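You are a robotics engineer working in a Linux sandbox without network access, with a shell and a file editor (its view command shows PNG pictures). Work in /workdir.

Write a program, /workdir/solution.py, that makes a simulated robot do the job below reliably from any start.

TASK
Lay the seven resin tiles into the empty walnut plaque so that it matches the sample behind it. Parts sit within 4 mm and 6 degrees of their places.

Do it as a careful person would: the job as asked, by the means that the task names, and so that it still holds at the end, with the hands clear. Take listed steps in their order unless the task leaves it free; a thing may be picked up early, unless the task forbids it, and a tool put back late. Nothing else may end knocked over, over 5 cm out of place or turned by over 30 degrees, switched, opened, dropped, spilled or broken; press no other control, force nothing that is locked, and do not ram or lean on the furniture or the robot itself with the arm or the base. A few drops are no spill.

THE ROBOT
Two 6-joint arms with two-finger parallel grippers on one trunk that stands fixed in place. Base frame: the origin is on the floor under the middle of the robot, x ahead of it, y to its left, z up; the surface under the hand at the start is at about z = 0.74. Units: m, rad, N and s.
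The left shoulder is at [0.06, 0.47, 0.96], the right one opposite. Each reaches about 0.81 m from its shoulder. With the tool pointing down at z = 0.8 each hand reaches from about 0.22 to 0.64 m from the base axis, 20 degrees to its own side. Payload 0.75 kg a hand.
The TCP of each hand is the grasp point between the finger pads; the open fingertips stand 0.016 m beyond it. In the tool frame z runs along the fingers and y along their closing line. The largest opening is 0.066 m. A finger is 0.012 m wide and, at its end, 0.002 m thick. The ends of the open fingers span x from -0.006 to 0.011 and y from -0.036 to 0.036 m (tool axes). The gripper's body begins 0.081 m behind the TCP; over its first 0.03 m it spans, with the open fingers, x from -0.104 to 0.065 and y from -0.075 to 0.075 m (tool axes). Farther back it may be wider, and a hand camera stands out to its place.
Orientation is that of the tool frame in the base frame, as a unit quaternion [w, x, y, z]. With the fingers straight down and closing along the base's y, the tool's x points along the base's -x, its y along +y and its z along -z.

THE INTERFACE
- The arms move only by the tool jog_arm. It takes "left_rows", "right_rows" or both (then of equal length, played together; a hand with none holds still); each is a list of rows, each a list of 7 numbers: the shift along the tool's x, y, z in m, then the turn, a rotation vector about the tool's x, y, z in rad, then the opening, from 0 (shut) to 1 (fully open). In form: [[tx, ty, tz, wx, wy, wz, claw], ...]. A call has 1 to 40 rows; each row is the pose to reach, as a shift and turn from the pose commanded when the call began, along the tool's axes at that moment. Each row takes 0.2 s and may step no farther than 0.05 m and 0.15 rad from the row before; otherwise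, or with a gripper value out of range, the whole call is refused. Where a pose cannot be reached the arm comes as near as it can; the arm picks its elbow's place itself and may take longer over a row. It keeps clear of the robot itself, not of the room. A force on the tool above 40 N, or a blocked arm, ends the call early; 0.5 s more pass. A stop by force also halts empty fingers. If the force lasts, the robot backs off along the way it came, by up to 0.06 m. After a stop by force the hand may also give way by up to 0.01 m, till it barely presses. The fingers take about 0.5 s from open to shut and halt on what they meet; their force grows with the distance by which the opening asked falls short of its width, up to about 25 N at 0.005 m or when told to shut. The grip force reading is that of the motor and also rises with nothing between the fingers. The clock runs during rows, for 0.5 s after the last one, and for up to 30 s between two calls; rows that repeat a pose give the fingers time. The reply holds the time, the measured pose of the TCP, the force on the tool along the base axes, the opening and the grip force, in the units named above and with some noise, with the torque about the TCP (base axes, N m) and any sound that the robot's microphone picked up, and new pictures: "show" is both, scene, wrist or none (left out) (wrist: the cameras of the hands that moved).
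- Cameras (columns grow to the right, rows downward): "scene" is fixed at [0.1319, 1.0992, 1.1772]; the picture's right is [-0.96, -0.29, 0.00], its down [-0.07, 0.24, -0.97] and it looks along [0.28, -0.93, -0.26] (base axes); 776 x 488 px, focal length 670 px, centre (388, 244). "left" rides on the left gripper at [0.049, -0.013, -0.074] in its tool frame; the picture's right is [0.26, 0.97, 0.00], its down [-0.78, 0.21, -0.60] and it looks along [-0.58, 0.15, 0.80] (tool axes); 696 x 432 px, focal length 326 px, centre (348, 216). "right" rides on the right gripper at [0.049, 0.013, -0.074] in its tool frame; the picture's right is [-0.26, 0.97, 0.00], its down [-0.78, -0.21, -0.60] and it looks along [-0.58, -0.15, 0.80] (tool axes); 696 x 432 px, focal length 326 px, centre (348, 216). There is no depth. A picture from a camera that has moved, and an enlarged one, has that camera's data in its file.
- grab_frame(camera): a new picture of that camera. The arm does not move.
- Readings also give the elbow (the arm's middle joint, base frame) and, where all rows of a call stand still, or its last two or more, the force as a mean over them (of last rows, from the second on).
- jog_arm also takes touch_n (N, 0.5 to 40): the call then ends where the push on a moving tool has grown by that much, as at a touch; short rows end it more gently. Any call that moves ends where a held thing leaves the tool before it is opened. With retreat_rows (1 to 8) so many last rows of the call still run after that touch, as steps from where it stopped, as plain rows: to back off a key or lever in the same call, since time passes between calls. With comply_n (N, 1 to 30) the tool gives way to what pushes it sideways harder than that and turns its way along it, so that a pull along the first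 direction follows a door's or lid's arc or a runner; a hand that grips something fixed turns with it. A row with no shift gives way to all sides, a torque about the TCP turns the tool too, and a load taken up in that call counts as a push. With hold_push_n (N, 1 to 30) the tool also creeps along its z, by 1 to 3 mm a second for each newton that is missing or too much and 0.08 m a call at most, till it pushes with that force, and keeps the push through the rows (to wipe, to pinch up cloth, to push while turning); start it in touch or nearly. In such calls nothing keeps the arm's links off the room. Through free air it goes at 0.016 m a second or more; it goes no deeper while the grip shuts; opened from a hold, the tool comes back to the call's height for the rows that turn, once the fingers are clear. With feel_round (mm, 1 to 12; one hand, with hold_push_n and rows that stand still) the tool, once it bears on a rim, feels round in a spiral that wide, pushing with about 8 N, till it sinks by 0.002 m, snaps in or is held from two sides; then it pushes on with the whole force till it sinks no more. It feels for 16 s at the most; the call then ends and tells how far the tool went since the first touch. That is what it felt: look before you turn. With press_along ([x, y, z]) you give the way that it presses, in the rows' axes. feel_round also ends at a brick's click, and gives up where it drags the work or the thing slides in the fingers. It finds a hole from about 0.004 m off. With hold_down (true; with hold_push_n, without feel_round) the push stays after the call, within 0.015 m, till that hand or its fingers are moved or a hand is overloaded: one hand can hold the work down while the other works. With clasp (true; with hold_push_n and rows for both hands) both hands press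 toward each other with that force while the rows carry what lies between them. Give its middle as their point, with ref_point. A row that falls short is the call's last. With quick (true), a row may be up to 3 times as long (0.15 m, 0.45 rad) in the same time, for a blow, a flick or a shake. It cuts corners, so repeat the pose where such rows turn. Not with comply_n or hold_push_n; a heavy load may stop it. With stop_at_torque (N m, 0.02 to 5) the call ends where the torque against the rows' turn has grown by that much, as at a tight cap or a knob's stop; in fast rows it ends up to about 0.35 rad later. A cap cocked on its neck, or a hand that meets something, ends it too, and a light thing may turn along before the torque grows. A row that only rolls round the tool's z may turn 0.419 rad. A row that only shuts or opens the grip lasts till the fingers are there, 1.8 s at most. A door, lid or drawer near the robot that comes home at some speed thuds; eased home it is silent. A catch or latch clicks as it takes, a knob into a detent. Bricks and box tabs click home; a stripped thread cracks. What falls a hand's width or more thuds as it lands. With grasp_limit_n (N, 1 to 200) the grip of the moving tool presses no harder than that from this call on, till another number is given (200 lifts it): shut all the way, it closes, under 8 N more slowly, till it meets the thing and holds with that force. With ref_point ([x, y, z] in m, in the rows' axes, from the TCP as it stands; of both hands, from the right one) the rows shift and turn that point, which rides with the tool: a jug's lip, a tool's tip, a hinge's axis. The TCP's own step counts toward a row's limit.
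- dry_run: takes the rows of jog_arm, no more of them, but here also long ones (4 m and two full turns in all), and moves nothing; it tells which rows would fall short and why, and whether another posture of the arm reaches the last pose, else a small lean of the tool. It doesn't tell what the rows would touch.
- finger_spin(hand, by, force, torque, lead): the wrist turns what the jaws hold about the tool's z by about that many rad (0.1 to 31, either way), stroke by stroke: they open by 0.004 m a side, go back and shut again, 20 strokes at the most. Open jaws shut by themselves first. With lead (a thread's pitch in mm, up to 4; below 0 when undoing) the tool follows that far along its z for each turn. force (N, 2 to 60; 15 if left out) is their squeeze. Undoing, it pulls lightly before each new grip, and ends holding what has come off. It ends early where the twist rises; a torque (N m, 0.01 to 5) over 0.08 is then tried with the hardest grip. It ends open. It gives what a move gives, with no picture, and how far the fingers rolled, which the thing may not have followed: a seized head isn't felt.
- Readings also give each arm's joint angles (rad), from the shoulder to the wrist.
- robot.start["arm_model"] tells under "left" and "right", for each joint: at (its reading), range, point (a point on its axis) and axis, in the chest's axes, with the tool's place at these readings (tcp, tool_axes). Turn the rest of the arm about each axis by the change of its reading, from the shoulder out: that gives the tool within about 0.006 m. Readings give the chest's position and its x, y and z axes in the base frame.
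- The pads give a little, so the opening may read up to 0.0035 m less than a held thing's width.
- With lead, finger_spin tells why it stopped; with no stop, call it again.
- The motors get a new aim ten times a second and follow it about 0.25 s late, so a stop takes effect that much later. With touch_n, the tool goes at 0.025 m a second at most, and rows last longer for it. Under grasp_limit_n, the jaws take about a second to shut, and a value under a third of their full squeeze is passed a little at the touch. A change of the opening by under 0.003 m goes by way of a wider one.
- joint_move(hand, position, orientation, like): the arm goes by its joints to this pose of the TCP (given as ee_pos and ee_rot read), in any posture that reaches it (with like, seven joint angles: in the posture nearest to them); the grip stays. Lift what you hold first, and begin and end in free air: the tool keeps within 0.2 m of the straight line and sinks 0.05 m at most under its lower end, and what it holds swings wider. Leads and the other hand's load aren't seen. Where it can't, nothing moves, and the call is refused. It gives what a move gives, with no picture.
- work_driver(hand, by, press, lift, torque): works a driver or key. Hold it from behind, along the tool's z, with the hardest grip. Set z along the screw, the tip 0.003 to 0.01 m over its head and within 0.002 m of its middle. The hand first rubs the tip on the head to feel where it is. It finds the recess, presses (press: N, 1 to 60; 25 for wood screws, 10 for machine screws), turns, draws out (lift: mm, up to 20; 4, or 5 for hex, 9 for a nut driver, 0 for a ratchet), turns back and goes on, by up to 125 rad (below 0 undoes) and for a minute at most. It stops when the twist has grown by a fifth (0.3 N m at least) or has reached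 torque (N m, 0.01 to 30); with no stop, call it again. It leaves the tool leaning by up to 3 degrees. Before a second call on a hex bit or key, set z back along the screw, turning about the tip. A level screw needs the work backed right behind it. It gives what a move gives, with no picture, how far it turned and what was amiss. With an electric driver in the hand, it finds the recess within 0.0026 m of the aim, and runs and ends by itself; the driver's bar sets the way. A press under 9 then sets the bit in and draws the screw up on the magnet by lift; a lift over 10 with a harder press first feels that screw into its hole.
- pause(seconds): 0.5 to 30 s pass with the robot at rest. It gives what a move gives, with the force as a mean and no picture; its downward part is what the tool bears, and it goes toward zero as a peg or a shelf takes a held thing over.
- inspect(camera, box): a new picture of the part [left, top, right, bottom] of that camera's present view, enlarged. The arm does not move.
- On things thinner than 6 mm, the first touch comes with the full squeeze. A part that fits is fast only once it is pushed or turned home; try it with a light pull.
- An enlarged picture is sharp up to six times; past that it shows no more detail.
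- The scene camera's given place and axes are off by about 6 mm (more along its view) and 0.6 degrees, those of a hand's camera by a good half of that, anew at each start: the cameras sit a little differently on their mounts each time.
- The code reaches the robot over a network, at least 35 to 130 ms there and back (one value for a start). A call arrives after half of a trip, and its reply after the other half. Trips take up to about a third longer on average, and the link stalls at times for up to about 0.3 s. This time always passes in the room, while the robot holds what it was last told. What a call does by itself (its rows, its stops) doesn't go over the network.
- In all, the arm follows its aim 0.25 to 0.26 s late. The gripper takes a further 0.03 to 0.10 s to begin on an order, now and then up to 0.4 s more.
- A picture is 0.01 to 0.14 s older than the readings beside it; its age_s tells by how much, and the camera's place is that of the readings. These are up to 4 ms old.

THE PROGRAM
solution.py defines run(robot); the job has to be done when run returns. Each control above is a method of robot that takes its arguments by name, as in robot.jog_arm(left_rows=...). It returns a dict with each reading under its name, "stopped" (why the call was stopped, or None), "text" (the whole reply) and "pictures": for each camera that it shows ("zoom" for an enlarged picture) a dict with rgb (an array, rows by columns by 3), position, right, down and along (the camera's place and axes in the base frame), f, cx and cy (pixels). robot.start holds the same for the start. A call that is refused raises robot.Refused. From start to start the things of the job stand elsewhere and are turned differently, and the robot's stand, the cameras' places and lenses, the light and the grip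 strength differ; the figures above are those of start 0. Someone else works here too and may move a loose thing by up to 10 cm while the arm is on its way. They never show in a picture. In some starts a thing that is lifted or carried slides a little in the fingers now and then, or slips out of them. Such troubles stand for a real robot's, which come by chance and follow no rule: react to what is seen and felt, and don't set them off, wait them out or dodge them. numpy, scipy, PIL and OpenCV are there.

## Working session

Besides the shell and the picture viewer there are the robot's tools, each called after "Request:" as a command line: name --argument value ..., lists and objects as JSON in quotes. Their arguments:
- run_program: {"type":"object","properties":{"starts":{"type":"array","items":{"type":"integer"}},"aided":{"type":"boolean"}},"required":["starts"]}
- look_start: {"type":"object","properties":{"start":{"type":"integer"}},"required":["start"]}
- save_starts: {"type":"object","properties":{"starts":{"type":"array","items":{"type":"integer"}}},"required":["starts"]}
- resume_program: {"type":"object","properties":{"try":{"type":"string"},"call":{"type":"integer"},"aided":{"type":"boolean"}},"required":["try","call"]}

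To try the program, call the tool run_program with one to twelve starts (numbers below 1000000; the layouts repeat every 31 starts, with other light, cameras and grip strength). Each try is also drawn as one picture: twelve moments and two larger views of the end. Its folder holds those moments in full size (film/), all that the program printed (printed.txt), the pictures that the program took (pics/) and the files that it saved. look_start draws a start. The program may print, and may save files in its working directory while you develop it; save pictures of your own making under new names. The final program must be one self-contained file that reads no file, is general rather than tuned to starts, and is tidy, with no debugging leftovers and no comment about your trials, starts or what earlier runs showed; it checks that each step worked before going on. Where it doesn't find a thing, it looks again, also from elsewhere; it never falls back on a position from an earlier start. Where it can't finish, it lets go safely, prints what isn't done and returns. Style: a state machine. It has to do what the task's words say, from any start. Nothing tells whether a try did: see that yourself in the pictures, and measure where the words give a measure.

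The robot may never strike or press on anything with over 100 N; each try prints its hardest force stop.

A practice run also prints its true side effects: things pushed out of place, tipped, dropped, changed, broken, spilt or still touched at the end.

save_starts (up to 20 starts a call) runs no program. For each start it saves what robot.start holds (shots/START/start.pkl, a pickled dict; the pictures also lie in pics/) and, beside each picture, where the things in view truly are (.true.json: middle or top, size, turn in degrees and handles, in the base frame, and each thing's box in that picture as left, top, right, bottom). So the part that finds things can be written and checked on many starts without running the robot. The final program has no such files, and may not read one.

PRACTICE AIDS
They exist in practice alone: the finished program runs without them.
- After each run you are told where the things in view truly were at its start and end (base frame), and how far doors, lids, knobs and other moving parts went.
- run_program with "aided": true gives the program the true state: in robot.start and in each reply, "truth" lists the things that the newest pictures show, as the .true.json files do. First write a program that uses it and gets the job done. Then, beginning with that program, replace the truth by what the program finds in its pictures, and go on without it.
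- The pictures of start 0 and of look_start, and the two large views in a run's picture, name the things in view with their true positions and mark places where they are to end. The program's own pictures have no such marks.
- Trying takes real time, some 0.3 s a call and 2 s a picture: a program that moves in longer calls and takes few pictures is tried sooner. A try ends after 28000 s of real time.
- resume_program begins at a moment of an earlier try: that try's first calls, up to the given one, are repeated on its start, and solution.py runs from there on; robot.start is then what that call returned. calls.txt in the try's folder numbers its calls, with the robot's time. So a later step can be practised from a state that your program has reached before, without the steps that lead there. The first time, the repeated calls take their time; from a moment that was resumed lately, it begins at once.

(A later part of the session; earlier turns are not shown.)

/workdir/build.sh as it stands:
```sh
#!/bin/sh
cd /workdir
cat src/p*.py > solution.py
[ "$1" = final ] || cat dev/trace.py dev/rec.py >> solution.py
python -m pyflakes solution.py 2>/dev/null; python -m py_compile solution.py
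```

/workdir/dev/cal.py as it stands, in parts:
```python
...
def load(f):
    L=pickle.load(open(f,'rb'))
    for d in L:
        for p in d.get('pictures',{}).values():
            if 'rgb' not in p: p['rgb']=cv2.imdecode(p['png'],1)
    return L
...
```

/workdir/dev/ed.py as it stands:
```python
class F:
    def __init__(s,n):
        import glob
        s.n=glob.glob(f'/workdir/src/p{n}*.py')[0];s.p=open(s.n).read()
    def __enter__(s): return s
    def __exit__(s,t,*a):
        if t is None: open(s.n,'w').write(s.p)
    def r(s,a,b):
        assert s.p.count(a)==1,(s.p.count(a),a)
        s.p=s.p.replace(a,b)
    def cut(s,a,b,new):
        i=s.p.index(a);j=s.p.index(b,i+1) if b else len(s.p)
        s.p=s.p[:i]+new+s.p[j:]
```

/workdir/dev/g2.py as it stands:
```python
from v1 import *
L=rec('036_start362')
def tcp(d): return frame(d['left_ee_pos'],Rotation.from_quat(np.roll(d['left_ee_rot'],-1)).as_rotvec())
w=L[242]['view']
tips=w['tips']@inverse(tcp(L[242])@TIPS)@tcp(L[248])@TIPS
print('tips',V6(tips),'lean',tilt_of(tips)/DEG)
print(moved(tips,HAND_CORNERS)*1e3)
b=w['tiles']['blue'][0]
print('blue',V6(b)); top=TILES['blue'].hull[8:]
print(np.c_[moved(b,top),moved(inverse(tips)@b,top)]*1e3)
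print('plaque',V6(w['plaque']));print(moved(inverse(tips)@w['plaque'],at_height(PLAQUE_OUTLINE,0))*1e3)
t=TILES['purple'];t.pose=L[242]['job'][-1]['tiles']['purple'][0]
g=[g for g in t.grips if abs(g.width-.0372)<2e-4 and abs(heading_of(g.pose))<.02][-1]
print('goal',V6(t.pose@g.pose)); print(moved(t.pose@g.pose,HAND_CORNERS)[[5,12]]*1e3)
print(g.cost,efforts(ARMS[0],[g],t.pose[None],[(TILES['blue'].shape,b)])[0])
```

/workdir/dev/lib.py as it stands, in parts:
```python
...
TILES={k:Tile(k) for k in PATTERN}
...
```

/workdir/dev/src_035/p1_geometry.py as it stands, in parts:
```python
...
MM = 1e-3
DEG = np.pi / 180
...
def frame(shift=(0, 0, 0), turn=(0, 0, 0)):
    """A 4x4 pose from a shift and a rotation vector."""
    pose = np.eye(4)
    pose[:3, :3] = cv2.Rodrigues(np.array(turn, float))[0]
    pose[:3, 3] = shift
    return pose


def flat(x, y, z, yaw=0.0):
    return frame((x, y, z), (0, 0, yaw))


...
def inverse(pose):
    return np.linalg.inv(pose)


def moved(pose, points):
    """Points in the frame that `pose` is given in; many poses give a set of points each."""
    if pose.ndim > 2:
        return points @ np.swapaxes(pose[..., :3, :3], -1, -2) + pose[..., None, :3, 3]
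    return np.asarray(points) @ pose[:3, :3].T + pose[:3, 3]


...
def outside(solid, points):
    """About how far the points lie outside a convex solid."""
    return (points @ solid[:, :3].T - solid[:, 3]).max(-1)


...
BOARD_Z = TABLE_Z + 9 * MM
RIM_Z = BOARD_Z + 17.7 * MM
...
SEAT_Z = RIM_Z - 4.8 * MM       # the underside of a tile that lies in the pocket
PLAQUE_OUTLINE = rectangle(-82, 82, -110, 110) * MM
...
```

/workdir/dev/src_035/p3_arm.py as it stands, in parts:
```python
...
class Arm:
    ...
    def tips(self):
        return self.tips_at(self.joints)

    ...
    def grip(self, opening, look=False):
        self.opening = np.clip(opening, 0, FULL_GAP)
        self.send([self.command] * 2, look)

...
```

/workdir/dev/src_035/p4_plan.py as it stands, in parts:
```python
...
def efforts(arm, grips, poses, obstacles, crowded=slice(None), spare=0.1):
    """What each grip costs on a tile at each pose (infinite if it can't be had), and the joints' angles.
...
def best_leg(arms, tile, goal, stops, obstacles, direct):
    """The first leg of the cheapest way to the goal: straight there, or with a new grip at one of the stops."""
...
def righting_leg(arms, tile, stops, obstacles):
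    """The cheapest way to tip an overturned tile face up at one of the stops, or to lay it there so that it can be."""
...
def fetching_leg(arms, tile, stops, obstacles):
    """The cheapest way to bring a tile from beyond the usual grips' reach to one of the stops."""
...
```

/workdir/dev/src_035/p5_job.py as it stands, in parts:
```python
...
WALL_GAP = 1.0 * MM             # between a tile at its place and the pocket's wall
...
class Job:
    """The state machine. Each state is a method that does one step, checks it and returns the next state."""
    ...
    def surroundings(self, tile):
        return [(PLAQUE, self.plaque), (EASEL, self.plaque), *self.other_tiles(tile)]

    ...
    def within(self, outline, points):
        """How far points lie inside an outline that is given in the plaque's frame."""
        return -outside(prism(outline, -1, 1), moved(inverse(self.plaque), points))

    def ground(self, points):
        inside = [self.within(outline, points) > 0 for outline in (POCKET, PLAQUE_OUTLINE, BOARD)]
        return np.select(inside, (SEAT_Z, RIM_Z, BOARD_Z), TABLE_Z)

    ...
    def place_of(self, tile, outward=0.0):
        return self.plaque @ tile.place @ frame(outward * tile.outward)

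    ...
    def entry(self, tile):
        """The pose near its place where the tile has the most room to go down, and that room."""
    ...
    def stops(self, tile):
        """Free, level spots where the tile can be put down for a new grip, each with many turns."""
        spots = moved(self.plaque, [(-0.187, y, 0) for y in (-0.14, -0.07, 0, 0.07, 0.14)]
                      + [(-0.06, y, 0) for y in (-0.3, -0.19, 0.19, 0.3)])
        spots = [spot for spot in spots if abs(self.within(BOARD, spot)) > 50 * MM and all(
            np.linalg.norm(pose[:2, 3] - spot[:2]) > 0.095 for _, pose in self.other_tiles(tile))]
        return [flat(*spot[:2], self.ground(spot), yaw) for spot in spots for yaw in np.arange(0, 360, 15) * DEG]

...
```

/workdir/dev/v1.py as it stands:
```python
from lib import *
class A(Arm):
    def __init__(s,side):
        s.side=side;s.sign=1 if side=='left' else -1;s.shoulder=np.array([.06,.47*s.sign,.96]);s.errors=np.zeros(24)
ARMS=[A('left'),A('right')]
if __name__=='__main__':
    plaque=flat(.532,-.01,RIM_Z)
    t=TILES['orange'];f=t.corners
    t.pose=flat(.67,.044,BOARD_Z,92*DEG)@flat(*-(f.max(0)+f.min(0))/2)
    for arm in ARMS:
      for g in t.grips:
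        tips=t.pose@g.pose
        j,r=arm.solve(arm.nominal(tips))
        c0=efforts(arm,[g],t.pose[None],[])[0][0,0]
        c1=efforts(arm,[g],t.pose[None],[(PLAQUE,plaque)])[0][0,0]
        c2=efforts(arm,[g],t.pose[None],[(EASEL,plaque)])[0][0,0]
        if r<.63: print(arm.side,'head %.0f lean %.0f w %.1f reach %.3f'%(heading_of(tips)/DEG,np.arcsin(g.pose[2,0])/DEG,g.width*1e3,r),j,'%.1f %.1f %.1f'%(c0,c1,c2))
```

```bash
cd /workdir/dev; python - <<'E'
from ed import F
with F(4) as f:
    f.r("""# Points on the back of a shut finger, and the hand's outermost corners, in the fingertips' frame.""",
        """# Points on the back of a shut finger, and on the hand's outermost edges, in the fingertips' frame.""")
    f.r("""HAND_CORNERS = np.array([(x, side * y, z) for side in (-1, 1) for x, y, z in (
    (15, 65, -50), (-25, 65, -50), (62, 75, -97), (62, 25, -97), (-40, 75, -97), (-107, 25, -115),
    (45, 45, -240))]) * MM
""","""HAND_EDGES = np.array([(x, y, z) for x, half, z, count in (
    (15, 65, -50, 2), (-25, 65, -50, 2), (62, 75, -97, 11), (-40, 75, -97, 2), (-107, 25, -115, 5),
    (-107, 25, -130, 5), (45, 45, -240, 2)) for y in np.linspace(-half, half, count)]) * MM
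HAND_MARGIN = 7 * MM
""")
    f.p=f.p.replace("HAND_CORNERS","HAND_EDGES")
    f.r("""    Only the `crowded` poses are checked against the obstacles. The joints keep `spare` from their limits.
""","""    The hand keeps clear of the obstacles, and the joints keep `spare` from their limits.
    Room for the fingers is checked at the `crowded` poses alone.
""")
    f.r("""    hand = np.concatenate([fingers, fingers * (1, -1, 1), [HAND_EDGES] * len(fingers)], 1)
    for shape, pose in obstacles:
        points = moved(inverse(pose) @ tips[crowded], hand)
        for solid in shape.solids:
            cost[crowded] += (np.minimum(outside(solid, points).min(-1) - MM, 0) / (3 * MM)) ** 2
""","""    fingers = np.hstack([fingers, fingers * (1, -1, 1)])
    for (where, part, margin, give), (shape, pose) in itertools.product(
            ((crowded, fingers, MM, 3 * MM), (fine, HAND_EDGES, HAND_MARGIN, MM)), obstacles):
        points = moved(inverse(pose) @ tips[where], part)
        for solid in shape.solids:
            cost[where] += (np.minimum(outside(solid, points).min(-1) - margin, 0) / give) ** 2
""")
E
grep -n HAND_CORNERS ../src/*; cat > g3.py <<'E'
from v1 import *
import pickle,time,sys
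T=pickle.load(open('truths.pkl','rb'))
DENSE=np.array([(x,y,z) for x,h,z,n in ((15,65,-50,2),(-25,65,-50,2),(62,75,-97,31),(-40,75,-97,31),(-107,25,-112,21),(-107,25,-130,21),(45,45,-240,2)) for y in np.linspace(-h,h,n)])*MM
def clear(tips,obs):
    return min((outside(s,moved(inverse(p)@tips,DENSE)).min(),i) for i,(sh,p) in enumerate(obs) for s in sh.solids)
tt=[]
for k in range(31):
    rng=np.random.default_rng(k);off=flat(*rng.normal(size=2)*.012,0,0)
    J=Job.__new__(Job);J.arms=ARMS;J.tiles=list(TILES.values())
    c=T[k]['empty walnut plaque']['centre'];J.plaque=off@flat(c[0],c[1],RIM_Z)
    ok=True
    for t in J.tiles:
        u=T[k].get(t.name+' inlay tile')
        if not u: ok=False;break
        f=t.corners;t.pose=off@flat(*u['centre'][:2],BOARD_Z,(u['yaw']+90)*DEG)@flat(*-(f.max(0)+f.min(0))/2);t.lost=t.seated=False
    if not ok: print(k,'incomplete');continue
    s='';n=0;tot=0
    for t in J.tiles:
        for i in range(5):
            goal,room=J.entry(t);obs=J.surroundings(t);t0=time.time()
            leg=best_leg(ARMS,t,goal,J.stops(t),obs,True);tt.append(time.time()-t0)
            if not leg: s+=' NONE '+t.name;break
            if i==0: tot+=leg.cost
            n+=1
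            for nm,p in (('pick',t.pose),('put',leg.target)):
                d,o=clear(p@leg.grip.pose,obs)
                if d<.005: s+=f' [{t.name} {nm} {d*1e3:.0f} obs{o} l{np.arcsin(leg.grip.pose[2,0])/DEG:.0f}]'
            t.pose=leg.target
            if leg.final:
                if leg.grip.pose[2,0]<-.4: s+=f' ({t.name} l{np.arcsin(leg.grip.pose[2,0])/DEG:.0f})'
                break
        t.pose=J.place_of(t,WALL_GAP);t.seated=True
    print(k,n,round(tot,1),s,flush=True)
print('time',np.mean(tt))
E
(SRC=/workdir/dev/src_035 python g3.py > /tmp/old.txt &  python g3.py > /tmp/new.txt; wait); paste -d'|' /tmp/old.txt /tmp/new.txt
```

```text
0 11 42.7 |0 11 42.7 
1 11 43.2 |1 11 44.6 
2 12 45.6 |2 12 45.7 
3 12 58.8  (teal l-48)|3 12 58.8  (teal l-48)
4 10 42.6  (white l-24)|4 10 42.6  (white l-24)
5 10 40.2 |5 10 40.2 
6 12 46.3 |6 12 46.3 
7 10 41.7 |7 10 41.7 
8 10 37.0 |8 10 37.0 
9 8 40.1 |9 8 40.1 
10 11 42.2 |10 11 42.2 
11 9 40.2 |11 9 40.7 
12 11 44.6 |12 11 44.6 
13 11 42.0 |13 11 42.0 
14 12 46.1 |14 12 47.2 
15 10 40.3 |15 10 40.3 
16 10 40.9 |16 10 40.9 
17 12 45.5 |17 12 45.6 
18 10 40.3 |18 10 40.3 
19 11 44.9 |19 11 45.0 
20 11 43.9  [purple pick 0 obs3 l36]|20 10 43.9 
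21 11 44.9 |21 11 45.0 
22 10 39.2 |22 10 39.2 
23 10 41.2 |23 10 41.2 
24 11 45.1 |24 11 45.1 
25 11 43.9 |25 11 44.5 
26 9 40.0 |26 9 40.0 
27 11 42.4 |27 11 42.4 
28 8 38.5 |28 8 38.5 
29 11 43.6 |29 11 43.6 
30 10 39.0 |30 10 39.0 
time 0.11124761704286915|time 0.7107514447432298
```

```bash
cd /workdir/dev; python - <<'E'
from ed import F
with F(4) as f:
    f.r("""efforts(arm, tile.far_grips, poses, ())""","""efforts(arm, tile.far_grips, poses, obstacles, slice(1))""")
E
sed -i 's/HAND_CORNERS/HAND_EDGES/' g2.py; python g2.py | tail -1
cat > g4.py <<'E'
from v1 import *
import time
rng=np.random.default_rng(1)
J=Job.__new__(Job);J.arms=ARMS;J.tiles=list(TILES.values())
for k in range(170):
    J.plaque=flat(.532,rng.uniform(-.05,.05),RIM_Z);n=rng.integers(7)
    for i,t in enumerate(J.tiles):
        t.pose=J.place_of(t,WALL_GAP);t.seated=i<n;t.lost=i>n
    t=J.tiles[n];kind=['up','up','over','top'][k%4]
    while True:
        xy=rng.uniform((-.24,-.3),(.14,.3)) if kind!='top' else rng.uniform((-.06,-.09),(.06,.09))
        p=moved(J.plaque,(*xy,0));rest=t.overturned[rng.integers(len(t.overturned))] if kind=='over' else np.eye(4)
        if kind=='top':
            t.pose=flat(*p[:2],SEAT_Z+rng.uniform(.005,.017),rng.uniform(-.5,.5))@frame(turn=(*rng.normal(size=2)*.15,0));break
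        t.pose=flat(*p[:2],J.ground(p),rng.uniform(0,7))@rest
        if J.within(PLAQUE_OUTLINE,moved(t.pose,t.hull)).max()<0 and moved(inverse(J.plaque)@t.pose,t.hull)[:,0].max()<.16:break
    st,ob=J.stops(t),J.surroundings(t);t0=time.time()
    r='none'
    for nm,f in (('best',lambda:best_leg(ARMS,t,J.place_of(t),st,ob,True)),('right',lambda:righting_leg(ARMS,t,st,ob)),('fetch',lambda:fetching_leg(ARMS,t,st,ob))):
        if f(): r=nm;break
    print(k,kind,r,t.name,(xy*1e3).round(),round(time.time()-t0,1),flush=True)
E
(SRC=/workdir/dev/src_035 python g4.py > /tmp/old.txt &  python g4.py > /tmp/new.txt; wait); for f in old new; do echo $f; awk '{print $2,$3}' /tmp/$f.txt | sort | uniq -c; awk '{print $NF}' /tmp/$f.txt | sort -n | tail -1; done; paste -d'|' /tmp/old.txt /tmp/new.txt | awk -F'|' '{split($1,a," ");split($2,b," "); if(a[3]!=b[3])print}'
```

```text
1.3049616635386365 [[15.45]]
old
      9 over best
      1 over fetch
      1 over none
     31 over right
     41 top best
      1 top fetch
     86 up best
1.0
new
      8 over best
      1 over fetch
      1 over none
     32 over right
     41 top best
      1 top fetch
     86 up best
1.7
78 over best teal [-121. -147.] 0.1|78 over right teal [-121. -147.] 0.7
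```

```bash
cd /workdir/dev; python - <<'E'
from ed import F
with F(4) as f:
    f.r("HAND_MARGIN = 7 * MM","HAND_MARGIN = 8 * MM")
    f.r("HAND_MARGIN, MM))","HAND_MARGIN, 0.7 * MM))")
E
python g2.py | tail -1; (python g3.py > /tmp/new3.txt &  python g4.py > /tmp/new.txt; wait); cat /tmp/new3.txt | tr '\n' ';'; echo; paste -d'|' /tmp/old.txt /tmp/new.txt | awk -F'|' '{split($1,a," ");split($2,b," "); if(a[3]!=b[3])print}'; cd ..; ./build.sh final; diff solution.py dev/final_035.py; awk 'length>120' solution.py; for s in 341 342 343 344 345 346 347 348 361 392 393 424; do echo -n "$s:$((s%31)) "; ls -d runs/*_start$s 2>/dev/null; done
```

```text
1.3049616635386365 [[inf]]
0 11 42.7 ;1 11 44.6 ;2 12 45.7 ;3 12 58.8  (teal l-48);4 10 42.6  (white l-24);5 10 40.2 ;6 12 46.3 ;7 10 41.7 ;8 10 37.0 ;9 8 40.1 ;10 11 42.2 ;11 9 40.7 ;12 11 44.6 ;13 11 42.0 ;14 12 47.2 ;15 10 40.3 ;16 10 40.9 ;17 12 45.6 ;18 10 40.3 ;19 11 45.0 ;20 10 43.9 ;21 11 45.0 ;22 10 39.2 ;23 10 41.2 ;24 11 45.1 ;25 11 44.5 ;26 9 40.0 ;27 11 42.4 ;28 8 38.5 ;29 11 43.6 ;30 10 39.0 ;time 0.6811796357081487;
22 over right orange [-128.  161.] 0.2|22 over none orange [-128.  161.] 1.3
78 over best teal [-121. -147.] 0.1|78 over right teal [-121. -147.] 0.8
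697c697
< # Points on the back of a shut finger, and on the hand's outermost edges, in the fingertips' frame.
---
> # Points on the back of a shut finger, and the hand's outermost corners, in the fingertips' frame.
700,703c700,702
< HAND_EDGES = np.array([(x, y, z) for x, half, z, count in (
<     (15, 65, -50, 2), (-25, 65, -50, 2), (62, 75, -97, 11), (-40, 75, -97, 2), (-107, 25, -115, 5),
<     (-107, 25, -130, 5), (45, 45, -240, 2)) for y in np.linspace(-half, half, count)]) * MM
< HAND_MARGIN = 8 * MM
---
> HAND_CORNERS = np.array([(x, side * y, z) for side in (-1, 1) for x, y, z in (
>     (15, 65, -50), (-25, 65, -50), (62, 75, -97), (62, 25, -97), (-40, 75, -97), (-107, 25, -115),
>     (45, 45, -240))]) * MM
787c786
<         spare = max(15.5 * MM - moved(stance @ pose, HAND_EDGES)[:, 2].min(), MM)
---
>         spare = max(15.5 * MM - moved(stance @ pose, HAND_CORNERS)[:, 2].min(), MM)
898,899c897
<     The hand keeps clear of the obstacles, and the joints keep `spare` from their limits.
<     Room for the fingers is checked at the `crowded` poses alone.
---
>     Only the `crowded` poses are checked against the obstacles. The joints keep `spare` from their limits.
905c903
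<     x, _, z = moved(tips, HAND_EDGES).T
---
>     x, _, z = moved(tips, HAND_CORNERS).T
908,911c906,908
<     fingers = np.hstack([fingers, fingers * (1, -1, 1)])
<     for (where, part, margin, give), (shape, pose) in itertools.product(
<             ((crowded, fingers, MM, 3 * MM), (fine, HAND_EDGES, HAND_MARGIN, 0.7 * MM)), obstacles):
<         points = moved(inverse(pose) @ tips[where], part)
---
>     hand = np.concatenate([fingers, fingers * (1, -1, 1), [HAND_CORNERS] * len(fingers)], 1)
>     for shape, pose in obstacles:
>         points = moved(inverse(pose) @ tips[crowded], hand)
913c910
<             cost[where] += (np.minimum(outside(solid, points).min(-1) - margin, 0) / give) ** 2
---
>             cost[crowded] += (np.minimum(outside(solid, points).min(-1) - MM, 0) / (3 * MM)) ** 2
954c951
<         total, after = efforts(arm, tile.far_grips, poses, obstacles, slice(1))
---
>         total, after = efforts(arm, tile.far_grips, poses, ())
341:0 342:1 343:2 344:3 345:4 346:5 347:6 348:7 361:20 392:20 393:21 424:21 
```

Request:
run_program --starts '[341,342,343,344,345,346,347,348,355,361,393,424]' --aided false

```text
start 341: the program ran to its end; ended at 832 s after 356 calls; force stops 0; side effects: none; picture: runs/038_start341/film.png
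truly, at the start (base frame, m): green inlay tile middle [0.458, 0.189, 0.758], turned -60.0 degrees; pink inlay tile middle [0.486, 0.289, 0.758], turned -165.0 degrees; orange inlay tile middle [0.57, 0.193, 0.758], turned -25.0 degrees; white inlay tile middle [0.598, 0.283, 0.758], turned -50.0 degrees; teal inlay tile middle [0.468, -0.205, 0.758], turned -170.0 degrees; purple inlay tile middle [0.516, -0.368, 0.758], turned -16.0 degrees; blue inlay tile middle [0.587, -0.219, 0.758], turned -55.0 degrees; empty walnut plaque middle [0.532, -0.01, 0.758], turned -90.0 degrees; inlay work board middle [0.672, -0.01, 0.748], turned -90.0 degrees
truly, at the end (base frame, m): green inlay tile middle [0.561, -0.063, 0.771], turned -89.0 degrees; pink inlay tile middle [0.504, -0.02, 0.771], turned -90.0 degrees; orange inlay tile middle [0.511, -0.069, 0.771], turned -90.0 degrees; white inlay tile middle [0.533, -0.012, 0.771], turned -90.0 degrees; teal inlay tile middle [0.554, 0.046, 0.771], turned -90.0 degrees; purple inlay tile middle [0.562, -0.013, 0.771], turned -90.0 degrees; blue inlay tile middle [0.509, 0.046, 0.771], turned -90.0 degrees
All seven tiles are in place.

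start 342: the program ran to its end; ended at 626 s after 263 calls; force stops 0; side effects: none; picture: runs/038_start342/film.png
truly, at the start (base frame, m): green inlay tile middle [0.458, 0.239, 0.758], turned -60.0 degrees; pink inlay tile middle [0.501, 0.337, 0.758], turned -165.0 degrees; orange inlay tile middle [0.57, 0.243, 0.758], turned -25.0 degrees; white inlay tile middle [0.598, 0.333, 0.758], turned -50.0 degrees; teal inlay tile middle [0.468, -0.155, 0.758], turned -170.0 degrees; purple inlay tile middle [0.507, -0.285, 0.758], turned -139.0 degrees; blue inlay tile middle [0.587, -0.169, 0.758], turned -55.0 degrees; empty walnut plaque middle [0.532, 0.04, 0.758], turned -90.0 degrees
truly, at the end (base frame, m): green inlay tile middle [0.561, -0.014, 0.771], turned -90.0 degrees; pink inlay tile middle [0.503, 0.031, 0.771], turned -90.0 degrees; orange inlay tile middle [0.51, -0.019, 0.771], turned -90.0 degrees; white inlay tile middle [0.531, 0.035, 0.771], turned -90.0 degrees; teal inlay tile middle [0.554, 0.096, 0.771], turned -90.0 degrees; purple inlay tile middle [0.56, 0.035, 0.771], turned -90.0 degrees; blue inlay tile middle [0.508, 0.096, 0.771], turned -90.0 degrees
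All seven tiles are in place.

start 343: the program ran to its end; ended at 773 s after 320 calls; force stops 0; side effects: none; picture: runs/038_start343/film.png
truly, at the start (base frame, m): green inlay tile middle [0.458, 0.189, 0.758], turned -60.0 degrees; pink inlay tile middle [0.486, 0.289, 0.758], turned -165.0 degrees; orange inlay tile middle [0.57, 0.193, 0.758], turned -25.0 degrees; white inlay tile middle [0.599, 0.299, 0.758], turned -149.0 degrees; teal inlay tile middle [0.468, -0.205, 0.758], turned -170.0 degrees; purple inlay tile middle [0.526, -0.379, 0.758], turned 89.0 degrees; blue inlay tile middle [0.601, -0.208, 0.758], turned -28.0 degrees; empty walnut plaque middle [0.532, -0.01, 0.758], turned -90.0 degrees
truly, at the end (base frame, m): green inlay tile middle [0.561, -0.063, 0.771], turned -90.0 degrees; pink inlay tile middle [0.503, -0.017, 0.771], turned -90.0 degrees; orange inlay tile middle [0.511, -0.069, 0.771], turned -90.0 degrees; white inlay tile middle [0.532, -0.013, 0.771], turned -90.0 degrees; teal inlay tile middle [0.555, 0.046, 0.771], turned -90.0 degrees; purple inlay tile middle [0.561, -0.013, 0.771], turned -90.0 degrees; blue inlay tile middle [0.508, 0.046, 0.771], turned -90.0 degrees
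All seven tiles are in place.

start 344: the program ran to its end; ended at 738 s after 300 calls; force stops 0; side effects: none; picture: runs/038_start344/film.png
truly, at the start (base frame, m): green inlay tile middle [0.458, 0.189, 0.758], turned -60.0 degrees; pink inlay tile middle [0.486, 0.289, 0.758], turned -165.0 degrees; orange inlay tile middle [0.57, 0.193, 0.758], turned -25.0 degrees; white inlay tile middle [0.592, 0.293, 0.758], turned -60.0 degrees; teal inlay tile middle [0.468, -0.205, 0.758], turned -170.0 degrees; purple inlay tile middle [0.531, -0.396, 0.754], turned 11.0 degrees; blue inlay tile middle [0.587, -0.219, 0.758], turned -55.0 degrees; empty walnut plaque middle [0.532, -0.01, 0.758], turned -90.0 degrees; inlay work board middle [0.672, -0.01, 0.748], turned -90.0 degrees
truly, at the end (base frame, m): green inlay tile middle [0.56, -0.064, 0.771], turned -90.0 degrees; pink inlay tile middle [0.502, -0.021, 0.771], turned -90.0 degrees; orange inlay tile middle [0.51, -0.07, 0.771], turned -90.0 degrees; white inlay tile middle [0.531, -0.015, 0.771], turned -90.0 degrees; teal inlay tile middle [0.553, 0.045, 0.771], turned -90.0 degrees; purple inlay tile middle [0.56, -0.013, 0.771], turned -90.0 degrees; blue inlay tile middle [0.509, 0.045, 0.771], turned -90.0 degrees
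A move ended early: stopped in row 15 (right hand): the held thing left the tool; the commanded pose is now the measured one
A move ended early: stopped in row 15 (left hand): the held thing left the tool; the commanded pose is now the measured one
All seven tiles are in place.

start 345: the program ran to its end; ended at 719 s after 289 calls; force stops 0; side effects: none; picture: runs/038_start345/film.png
truly, at the start (base frame, m): green inlay tile middle [0.455, 0.184, 0.758], turned 179.0 degrees; pink inlay tile middle [0.486, 0.289, 0.758], turned -165.0 degrees; orange inlay tile middle [0.57, 0.193, 0.758], turned -25.0 degrees; white inlay tile middle [0.598, 0.283, 0.758], turned -50.0 degrees; teal inlay tile middle [0.461, -0.204, 0.758], turned 65.0 degrees; purple inlay tile middle [0.511, -0.383, 0.757], turned 92.0 degrees; blue inlay tile middle [0.587, -0.219, 0.758], turned -55.0 degrees; empty walnut plaque middle [0.532, -0.01, 0.758], turned -90.0 degrees; inlay work board middle [0.672, -0.01, 0.748], turned -90.0 degrees
truly, at the end (base frame, m): green inlay tile middle [0.561, -0.063, 0.771], turned -89.0 degrees; pink inlay tile middle [0.503, -0.02, 0.771], turned -90.0 degrees; orange inlay tile middle [0.51, -0.07, 0.771], turned -90.0 degrees; white inlay tile middle [0.532, -0.013, 0.771], turned -90.0 degrees; teal inlay tile middle [0.554, 0.046, 0.771], turned -90.0 degrees; purple inlay tile middle [0.561, -0.013, 0.771], turned -90.0 degrees; blue inlay tile middle [0.509, 0.046, 0.771], turned -90.0 degrees
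All seven tiles are in place.

start 346: the program ran to its end; ended at 718 s after 298 calls; force stops 0; side effects: none; picture: runs/038_start346/film.png
truly, at the start (base frame, m): green inlay tile middle [0.458, 0.189, 0.758], turned -60.0 degrees; pink inlay tile middle [0.486, 0.289, 0.758], turned -165.0 degrees; orange inlay tile middle [0.572, 0.164, 0.758], turned 10.0 degrees; white inlay tile middle [0.598, 0.283, 0.758], turned -50.0 degrees; teal inlay tile middle [0.468, -0.205, 0.758], turned -170.0 degrees; purple inlay tile middle [0.503, -0.32, 0.758], turned -40.0 degrees; blue inlay tile middle [0.588, -0.194, 0.758], turned -51.0 degrees; empty walnut plaque middle [0.532, -0.01, 0.758], turned -90.0 degrees; inlay work board middle [0.672, -0.01, 0.748], turned -90.0 degrees
truly, at the end (base frame, m): green inlay tile middle [0.561, -0.063, 0.771], turned -90.0 degrees; pink inlay tile middle [0.503, -0.02, 0.771], turned -90.0 degrees; orange inlay tile middle [0.511, -0.069, 0.771], turned -90.0 degrees; white inlay tile middle [0.532, -0.012, 0.771], turned -90.0 degrees; teal inlay tile middle [0.554, 0.046, 0.771], turned -90.0 degrees; purple inlay tile middle [0.561, -0.014, 0.771], turned -90.0 degrees; blue inlay tile middle [0.508, 0.046, 0.771], turned -90.0 degrees
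All seven tiles are in place.

start 347: the program ran to its end; ended at 1278 s after 499 calls; force stops 0; side effects: none; picture: runs/038_start347/film.png
truly, at the start (base frame, m): green inlay tile middle [0.453, 0.173, 0.758], turned 117.0 degrees; pink inlay tile middle [0.486, 0.289, 0.758], turned -165.0 degrees; orange inlay tile middle [0.57, 0.193, 0.758], turned -25.0 degrees; white inlay tile middle [0.598, 0.283, 0.758], turned -50.0 degrees; teal inlay tile middle [0.468, -0.205, 0.758], turned -170.0 degrees; purple inlay tile middle [0.505, -0.332, 0.758], turned 88.0 degrees; blue inlay tile middle [0.565, -0.183, 0.758], turned 118.0 degrees; empty walnut plaque middle [0.532, -0.01, 0.758], turned -90.0 degrees; inlay work board middle [0.672, -0.01, 0.748], turned -90.0 degrees
truly, at the end (base frame, m): green inlay tile middle [0.562, -0.063, 0.771], turned -90.0 degrees; pink inlay tile middle [0.154, 0.143, 0.749], turned 146.0 degrees; orange inlay tile middle [0.512, -0.069, 0.771], turned -90.0 degrees; white inlay tile middle [0.533, -0.012, 0.771], turned -90.0 degrees; teal inlay tile middle [0.555, 0.047, 0.771], turned -90.0 degrees; purple inlay tile middle [0.562, -0.013, 0.771], turned -90.0 degrees; blue inlay tile middle [0.509, 0.047, 0.771], turned -90.0 degrees
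A move ended early: stopped in row 10 (left hand): the held thing left the tool; the commanded pose is now the measured one
A move ended early: stopped in row 9 (left hand): the held thing left the tool; the commanded pose is now the measured one
Not in place: pink.

start 348: the program ran to its end; ended at 669 s after 267 calls; force stops 0; side effects: none; picture: runs/038_start348/film.png
truly, at the start (base frame, m): green inlay tile middle [0.458, 0.189, 0.758], turned -60.0 degrees; pink inlay tile middle [0.486, 0.289, 0.758], turned -165.0 degrees; orange inlay tile middle [0.57, 0.193, 0.758], turned -25.0 degrees; white inlay tile middle [0.582, 0.307, 0.758], turned -14.0 degrees; teal inlay tile middle [0.468, -0.205, 0.758], turned -170.0 degrees; purple inlay tile middle [0.503, -0.32, 0.758], turned -40.0 degrees; blue inlay tile middle [0.587, -0.219, 0.758], turned -55.0 degrees; empty walnut plaque middle [0.532, -0.01, 0.758], turned -90.0 degrees
truly, at the end (base frame, m): green inlay tile middle [0.561, -0.063, 0.771], turned -90.0 degrees; pink inlay tile middle [0.503, -0.019, 0.771], turned -90.0 degrees; orange inlay tile middle [0.51, -0.069, 0.771], turned -90.0 degrees; white inlay tile middle [0.532, -0.015, 0.771], turned -90.0 degrees; teal inlay tile middle [0.555, 0.046, 0.771], turned -90.0 degrees; purple inlay tile middle [0.561, -0.014, 0.771], turned -90.0 degrees; blue inlay tile middle [0.509, 0.046, 0.771], turned -90.0 degrees
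All seven tiles are in place.

start 355: the program ran to its end; ended at 714 s after 293 calls; force stops 0; side effects: none; picture: runs/038_start355/film.png
truly, at the start (base frame, m): green inlay tile middle [0.458, 0.189, 0.758], turned -60.0 degrees; pink inlay tile middle [0.486, 0.289, 0.758], turned -165.0 degrees; orange inlay tile middle [0.57, 0.193, 0.758], turned -25.0 degrees; white inlay tile middle [0.598, 0.283, 0.758], turned -50.0 degrees; teal inlay tile middle [0.468, -0.205, 0.758], turned -170.0 degrees; purple inlay tile middle [0.49, -0.347, 0.758], turned 14.0 degrees; blue inlay tile middle [0.575, -0.177, 0.758], turned 35.0 degrees; empty walnut plaque middle [0.532, -0.01, 0.758], turned -90.0 degrees
truly, at the end (base frame, m): green inlay tile middle [0.561, -0.063, 0.771], turned -90.0 degrees; pink inlay tile middle [0.503, -0.02, 0.771], turned -90.0 degrees; orange inlay tile middle [0.51, -0.07, 0.771], turned -90.0 degrees; white inlay tile middle [0.533, -0.012, 0.771], turned -90.0 degrees; teal inlay tile middle [0.555, 0.046, 0.771], turned -90.0 degrees; purple inlay tile middle [0.561, -0.012, 0.771], turned -90.0 degrees; blue inlay tile middle [0.508, 0.046, 0.771], turned -90.0 degrees
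All seven tiles are in place.

start 361: the program ran to its end; ended at 724 s after 314 calls; force stops 0; side effects: none; picture: runs/038_start361/film.png
truly, at the start (base frame, m): green inlay tile middle [0.458, 0.189, 0.758], turned -60.0 degrees; pink inlay tile middle [0.457, 0.309, 0.758], turned 109.0 degrees; orange inlay tile middle [0.57, 0.193, 0.758], turned -25.0 degrees; white inlay tile middle [0.598, 0.283, 0.758], turned -50.0 degrees; teal inlay tile middle [0.468, -0.205, 0.758], turned -170.0 degrees; purple inlay tile middle [0.503, -0.34, 0.758], turned 48.0 degrees; blue inlay tile middle [0.588, -0.203, 0.758], turned -60.0 degrees; empty walnut plaque middle [0.532, -0.01, 0.758], turned -90.0 degrees
truly, at the end (base frame, m): green inlay tile middle [0.561, -0.063, 0.771], turned -90.0 degrees; pink inlay tile middle [0.504, -0.021, 0.771], turned -90.0 degrees; orange inlay tile middle [0.511, -0.07, 0.771], turned -90.0 degrees; white inlay tile middle [0.535, -0.012, 0.771], turned -90.0 degrees; teal inlay tile middle [0.555, 0.046, 0.771], turned -90.0 degrees; purple inlay tile middle [0.561, -0.015, 0.771], turned -90.0 degrees; blue inlay tile middle [0.51, 0.046, 0.771], turned -90.0 degrees
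All seven tiles are in place.

start 393: the program ran to its end; ended at 677 s after 280 calls; force stops 0; side effects: none; picture: runs/038_start393/film.png
truly, at the start (base frame, m): green inlay tile middle [0.458, 0.239, 0.758], turned -60.0 degrees; pink inlay tile middle [0.486, 0.339, 0.758], turned -165.0 degrees; orange inlay tile middle [0.57, 0.243, 0.758], turned -25.0 degrees; white inlay tile middle [0.598, 0.333, 0.758], turned -50.0 degrees; teal inlay tile middle [0.468, -0.155, 0.758], turned -170.0 degrees; purple inlay tile middle [0.503, -0.269, 0.758], turned -40.0 degrees; blue inlay tile middle [0.593, -0.136, 0.758], turned 57.0 degrees; empty walnut plaque middle [0.532, 0.04, 0.758], turned -90.0 degrees
truly, at the end (base frame, m): green inlay tile middle [0.561, -0.014, 0.771], turned -90.0 degrees; pink inlay tile middle [0.504, 0.031, 0.771], turned -90.0 degrees; orange inlay tile middle [0.512, -0.019, 0.771], turned -90.0 degrees; white inlay tile middle [0.531, 0.036, 0.771], turned -90.0 degrees; teal inlay tile middle [0.555, 0.096, 0.771], turned -90.0 degrees; purple inlay tile middle [0.561, 0.035, 0.771], turned -90.0 degrees; blue inlay tile middle [0.508, 0.096, 0.771], turned -90.0 degrees
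All seven tiles are in place.

start 424: the program ran to its end; ended at 662 s after 273 calls; force stops 0; side effects: none; picture: runs/038_start424/film.png
truly, at the start (base frame, m): green inlay tile middle [0.458, 0.239, 0.758], turned -60.0 degrees; pink inlay tile middle [0.486, 0.339, 0.758], turned -165.0 degrees; orange inlay tile middle [0.57, 0.243, 0.758], turned -25.0 degrees; white inlay tile middle [0.598, 0.333, 0.758], turned -50.0 degrees; teal inlay tile middle [0.468, -0.155, 0.758], turned -170.0 degrees; purple inlay tile middle [0.503, -0.269, 0.758], turned -40.0 degrees; blue inlay tile middle [0.593, -0.136, 0.758], turned 57.0 degrees; empty walnut plaque middle [0.532, 0.04, 0.758], turned -90.0 degrees
truly, at the end (base frame, m): green inlay tile middle [0.561, -0.014, 0.771], turned -90.0 degrees; pink inlay tile middle [0.504, 0.03, 0.771], turned -90.0 degrees; orange inlay tile middle [0.511, -0.019, 0.771], turned -89.0 degrees; white inlay tile middle [0.53, 0.038, 0.771], turned -90.0 degrees; teal inlay tile middle [0.555, 0.096, 0.771], turned -90.0 degrees; purple inlay tile middle [0.561, 0.037, 0.771], turned -90.0 degrees; blue inlay tile middle [0.509, 0.096, 0.771], turned -90.0 degrees
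All seven tiles are in place.
```

View /workdir/runs/038_start347/film.png

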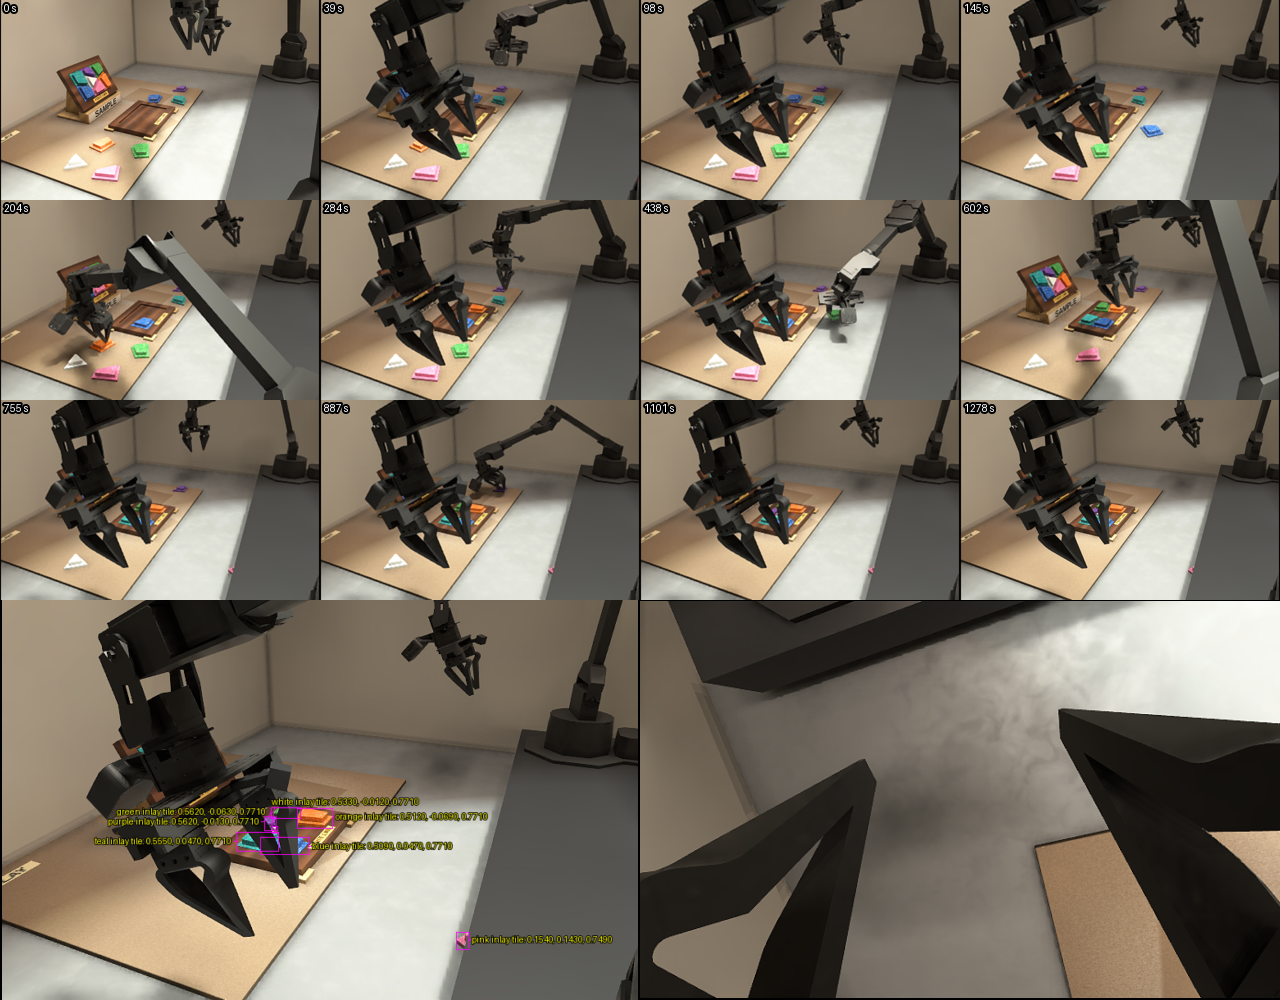

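```bash
cd /workdir; cp solution.py dev/final_038.py; cp -r src dev/src_038; grep -n joint_move runs/038_start347/calls.txt; cat runs/038_start347/printed.txt; ls runs/038_start347/pics | grep png | wc -l; ls runs/038_start347/pics | head -5; cat runs/038_start347/pics/$(ls runs/038_start347/pics | grep json | sed -n 20p); cat dev/resume.py
```

```text
1:1 2.0 s joint_move
2:2 3.6 s joint_move
248:248 598.2 s joint_move
270:270 662.4 s joint_move
A move ended early: stopped in row 10 (left hand): the held thing left the tool; the commanded pose is now the measured one
A move ended early: stopped in row 9 (left hand): the held thing left the tool; the commanded pose is now the measured one
Not in place: pink.
220
000_left.json
000_left.png
000_right.json
000_right.png
000_scene.json
{"position": [0.5098, -0.1948, 0.893], "right": [-0.2798, 0.9598, -0.0233], "down": [0.6926, 0.2185, 0.6874], "along": [0.6649, 0.1762, -0.7258], "f": 326.2, "cx": 348.0, "cy": 216.0, "age_s": 0.032}

_run2 = run


class _Resumed:
    def __init__(self, robot):
        self._r, self.Refused = robot, robot.Refused
        self.start = dict(robot.pause(seconds=0.5))
        self.start['pictures'] = {c: robot.grab_frame(camera=c)['pictures'][c] for c in ('left', 'right')}

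    def __getattr__(self, name):
        return getattr(self._r, name)


def run(robot):
    _run2(_Resumed(robot))
```

```bash
cd /workdir/runs/038_start347; sed -n 238,275p calls.txt | tr '\n' ';'; echo; python - <<'E'
import glob,json,os
for f in sorted(glob.glob('pics/*.json')):
    n=int(os.path.basename(f)[:3])
    if 95<n<150: 
        d=json.load(open(f));print(os.path.basename(f),d['position'],d['along'])
E
```

```text
238 576.9 s inspect;239 582.6 s jog_arm;240 583.3 s jog_arm;241 585.6 s jog_arm;242 587.8 s jog_arm;243 589.4 s jog_arm;244 590.6 s jog_arm;245 592.8 s jog_arm;246 595.4 s jog_arm;247 597.4 s jog_arm;248 598.2 s joint_move;249 602.0 s jog_arm;250 603.1 s jog_arm;251 607.9 s jog_arm;252 616.2 s jog_arm;253 617.8 s jog_arm;254 620.0 s jog_arm;255 621.2 s jog_arm;256 622.0 s jog_arm;257 623.1 s jog_arm;258 626.6 s jog_arm;259 629.0 s jog_arm;260 632.9 s jog_arm;261 641.7 s jog_arm;262 648.5 s jog_arm;263 650.7 s jog_arm;264 652.4 s jog_arm;265 654.0 s jog_arm;266 655.1 s jog_arm;267 657.3 s jog_arm;268 659.6 s jog_arm;269 661.6 s jog_arm;270 662.4 s joint_move;271 666.2 s jog_arm;272 668.9 s jog_arm;273 676.9 s jog_arm;274 678.7 s jog_arm;275 684.9 s jog_arm;
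102_left.json [0.5688, 0.1539, 0.869] [0.0201, 0.4821, -0.8759]
105_left.json [0.321, -0.0384, 0.8689] [0.3118, 0.3847, -0.8687]
113_left.json [0.3364, -0.032, 0.9036] [0.3101, 0.3655, -0.8777]
119_right.json [0.3648, -0.0098, 0.8885] [-0.3641, -0.1882, -0.9122]
125_right.json [0.3722, -0.0015, 0.868] [-0.3577, -0.1898, -0.9144]
126_right.json [0.5373, -0.0734, 0.8973] [-0.3983, 0.0124, -0.9172]
127_right.json [0.5361, -0.0687, 0.8825] [-0.3936, 0.0169, -0.9192]
135_right.json [0.5174, -0.0773, 0.931] [-0.3763, 0.0252, -0.9261]
137_right.json [0.4309, -0.152, 0.9959] [0.3389, 0.3825, -0.8595]
138_zoom.json [0.4309, -0.152, 0.9959] [0.3391, 0.3825, -0.8595]
139_right.json [0.3414, -0.0465, 0.9772] [0.6222, 0.0714, -0.7796]
141_zoom.json [0.3414, -0.0465, 0.9772] [0.6223, 0.0714, -0.7796]
143_right.json [0.4659, -0.2518, 0.8968] [0.0383, 0.5661, -0.8235]
148_right.json [0.466, -0.2549, 0.8688] [0.014, 0.5614, -0.8274]
```

View /workdir/runs/038_start347/film/07_602s.png

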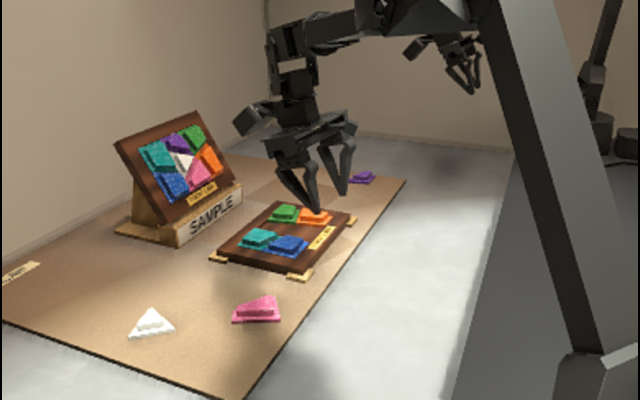

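```bash
cd /workdir/runs/038_start347; python - <<'E'
import glob,json,os
for f in sorted(glob.glob('pics/*.json')):
    n=int(os.path.basename(f)[:3])
    if 268<n<345: 
        d=json.load(open(f));print(os.path.basename(f),d['position'],d['along'])
E
```

```text
277_left.json [0.4946, 0.0445, 0.9393] [-0.2437, -0.0665, -0.9676]
280_left.json [0.4489, 0.1367, 0.9944] [0.3213, -0.4085, -0.8543]
281_zoom.json [0.449, 0.1367, 0.9944] [0.3213, -0.4085, -0.8544]
282_left.json [0.3463, 0.0452, 0.9777] [0.6259, -0.1376, -0.7677]
283_zoom.json [0.3463, 0.0452, 0.9777] [0.626, -0.1377, -0.7676]
285_left.json [0.4868, 0.2882, 0.8938] [0.0901, 0.2919, -0.9522]
290_left.json [0.4673, 0.275, 0.8769] [0.1085, 0.2907, -0.9506]
296_left.json [0.3538, 0.1324, 1.0068] [0.4236, 0.1121, -0.8988]
297_left.json [0.5029, 0.2019, 0.8872] [-0.0654, 0.1673, -0.9837]
305_left.json [0.5091, 0.2055, 0.8958] [-0.0752, 0.1624, -0.9838]
306_left.json [0.3405, 0.2584, 1.0101] [0.4072, -0.062, -0.9112]
307_left.json [0.2934, 0.1673, 0.8828] [0.0859, 0.2033, -0.9754]
314_left.json [0.2712, 0.1545, 0.8657] [0.0829, 0.1826, -0.9797]
319_left.json [0.2924, 0.2516, 1.0161] [0.2051, -0.319, -0.9253]
322_left.json [0.2777, 0.1453, 0.8775] [-0.0271, 0.1641, -0.9861]
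329_left.json [0.2863, 0.1497, 0.8868] [-0.0377, 0.1636, -0.9858]
330_left.json [0.1188, 0.1988, 1.0087] [0.4303, -0.0892, -0.8982]
331_left.json [0.3734, 0.1802, 1.0077] [0.4102, 0.1581, -0.8981]
332_left.json [0.4104, 0.3022, 1.0078] [0.3511, 0.2678, -0.8972]
334_right.json [0.3815, -0.1802, 1.0075] [0.3542, -0.2088, -0.9116]
336_right.json [0.4213, -0.3026, 1.012] [0.2848, -0.2969, -0.9114]
338_left.json [0.2277, 0.0788, 1.0082] [0.4373, -0.0202, -0.8991]
339_left.json [0.33, 0.0133, 0.966] [0.6508, -0.0343, -0.7585]
340_left.json [0.478, 0.1874, 0.9809] [0.531, 0.2328, -0.8148]
341_left.json [0.248, 0.2662, 1.0087] [0.4149, 0.1367, -0.8995]
342_left.json [0.4333, 0.4076, 1.0078] [0.2518, 0.3559, -0.9]
344_right.json [0.2219, -0.0823, 1.0047] [0.4156, -0.0421, -0.9086]
```

```bash
cd /workdir/runs/038_start347; python - <<'E'
import cv2,numpy as np
ims=[]
for n in (285,290,296,297,305,306,307,314,319,322,329,330):
    im=cv2.resize(cv2.imread(f'pics/{n}_left.png'),None,fx=.65,fy=.65,interpolation=cv2.INTER_AREA);cv2.putText(im,str(n),(5,20),0,.7,(0,255,255),2);ims.append(im)
cv2.imwrite('/tmp/m347.png',np.vstack([np.hstack(ims[i:i+3]) for i in range(0,12,3)]))
E
```

```text
(no output)
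```

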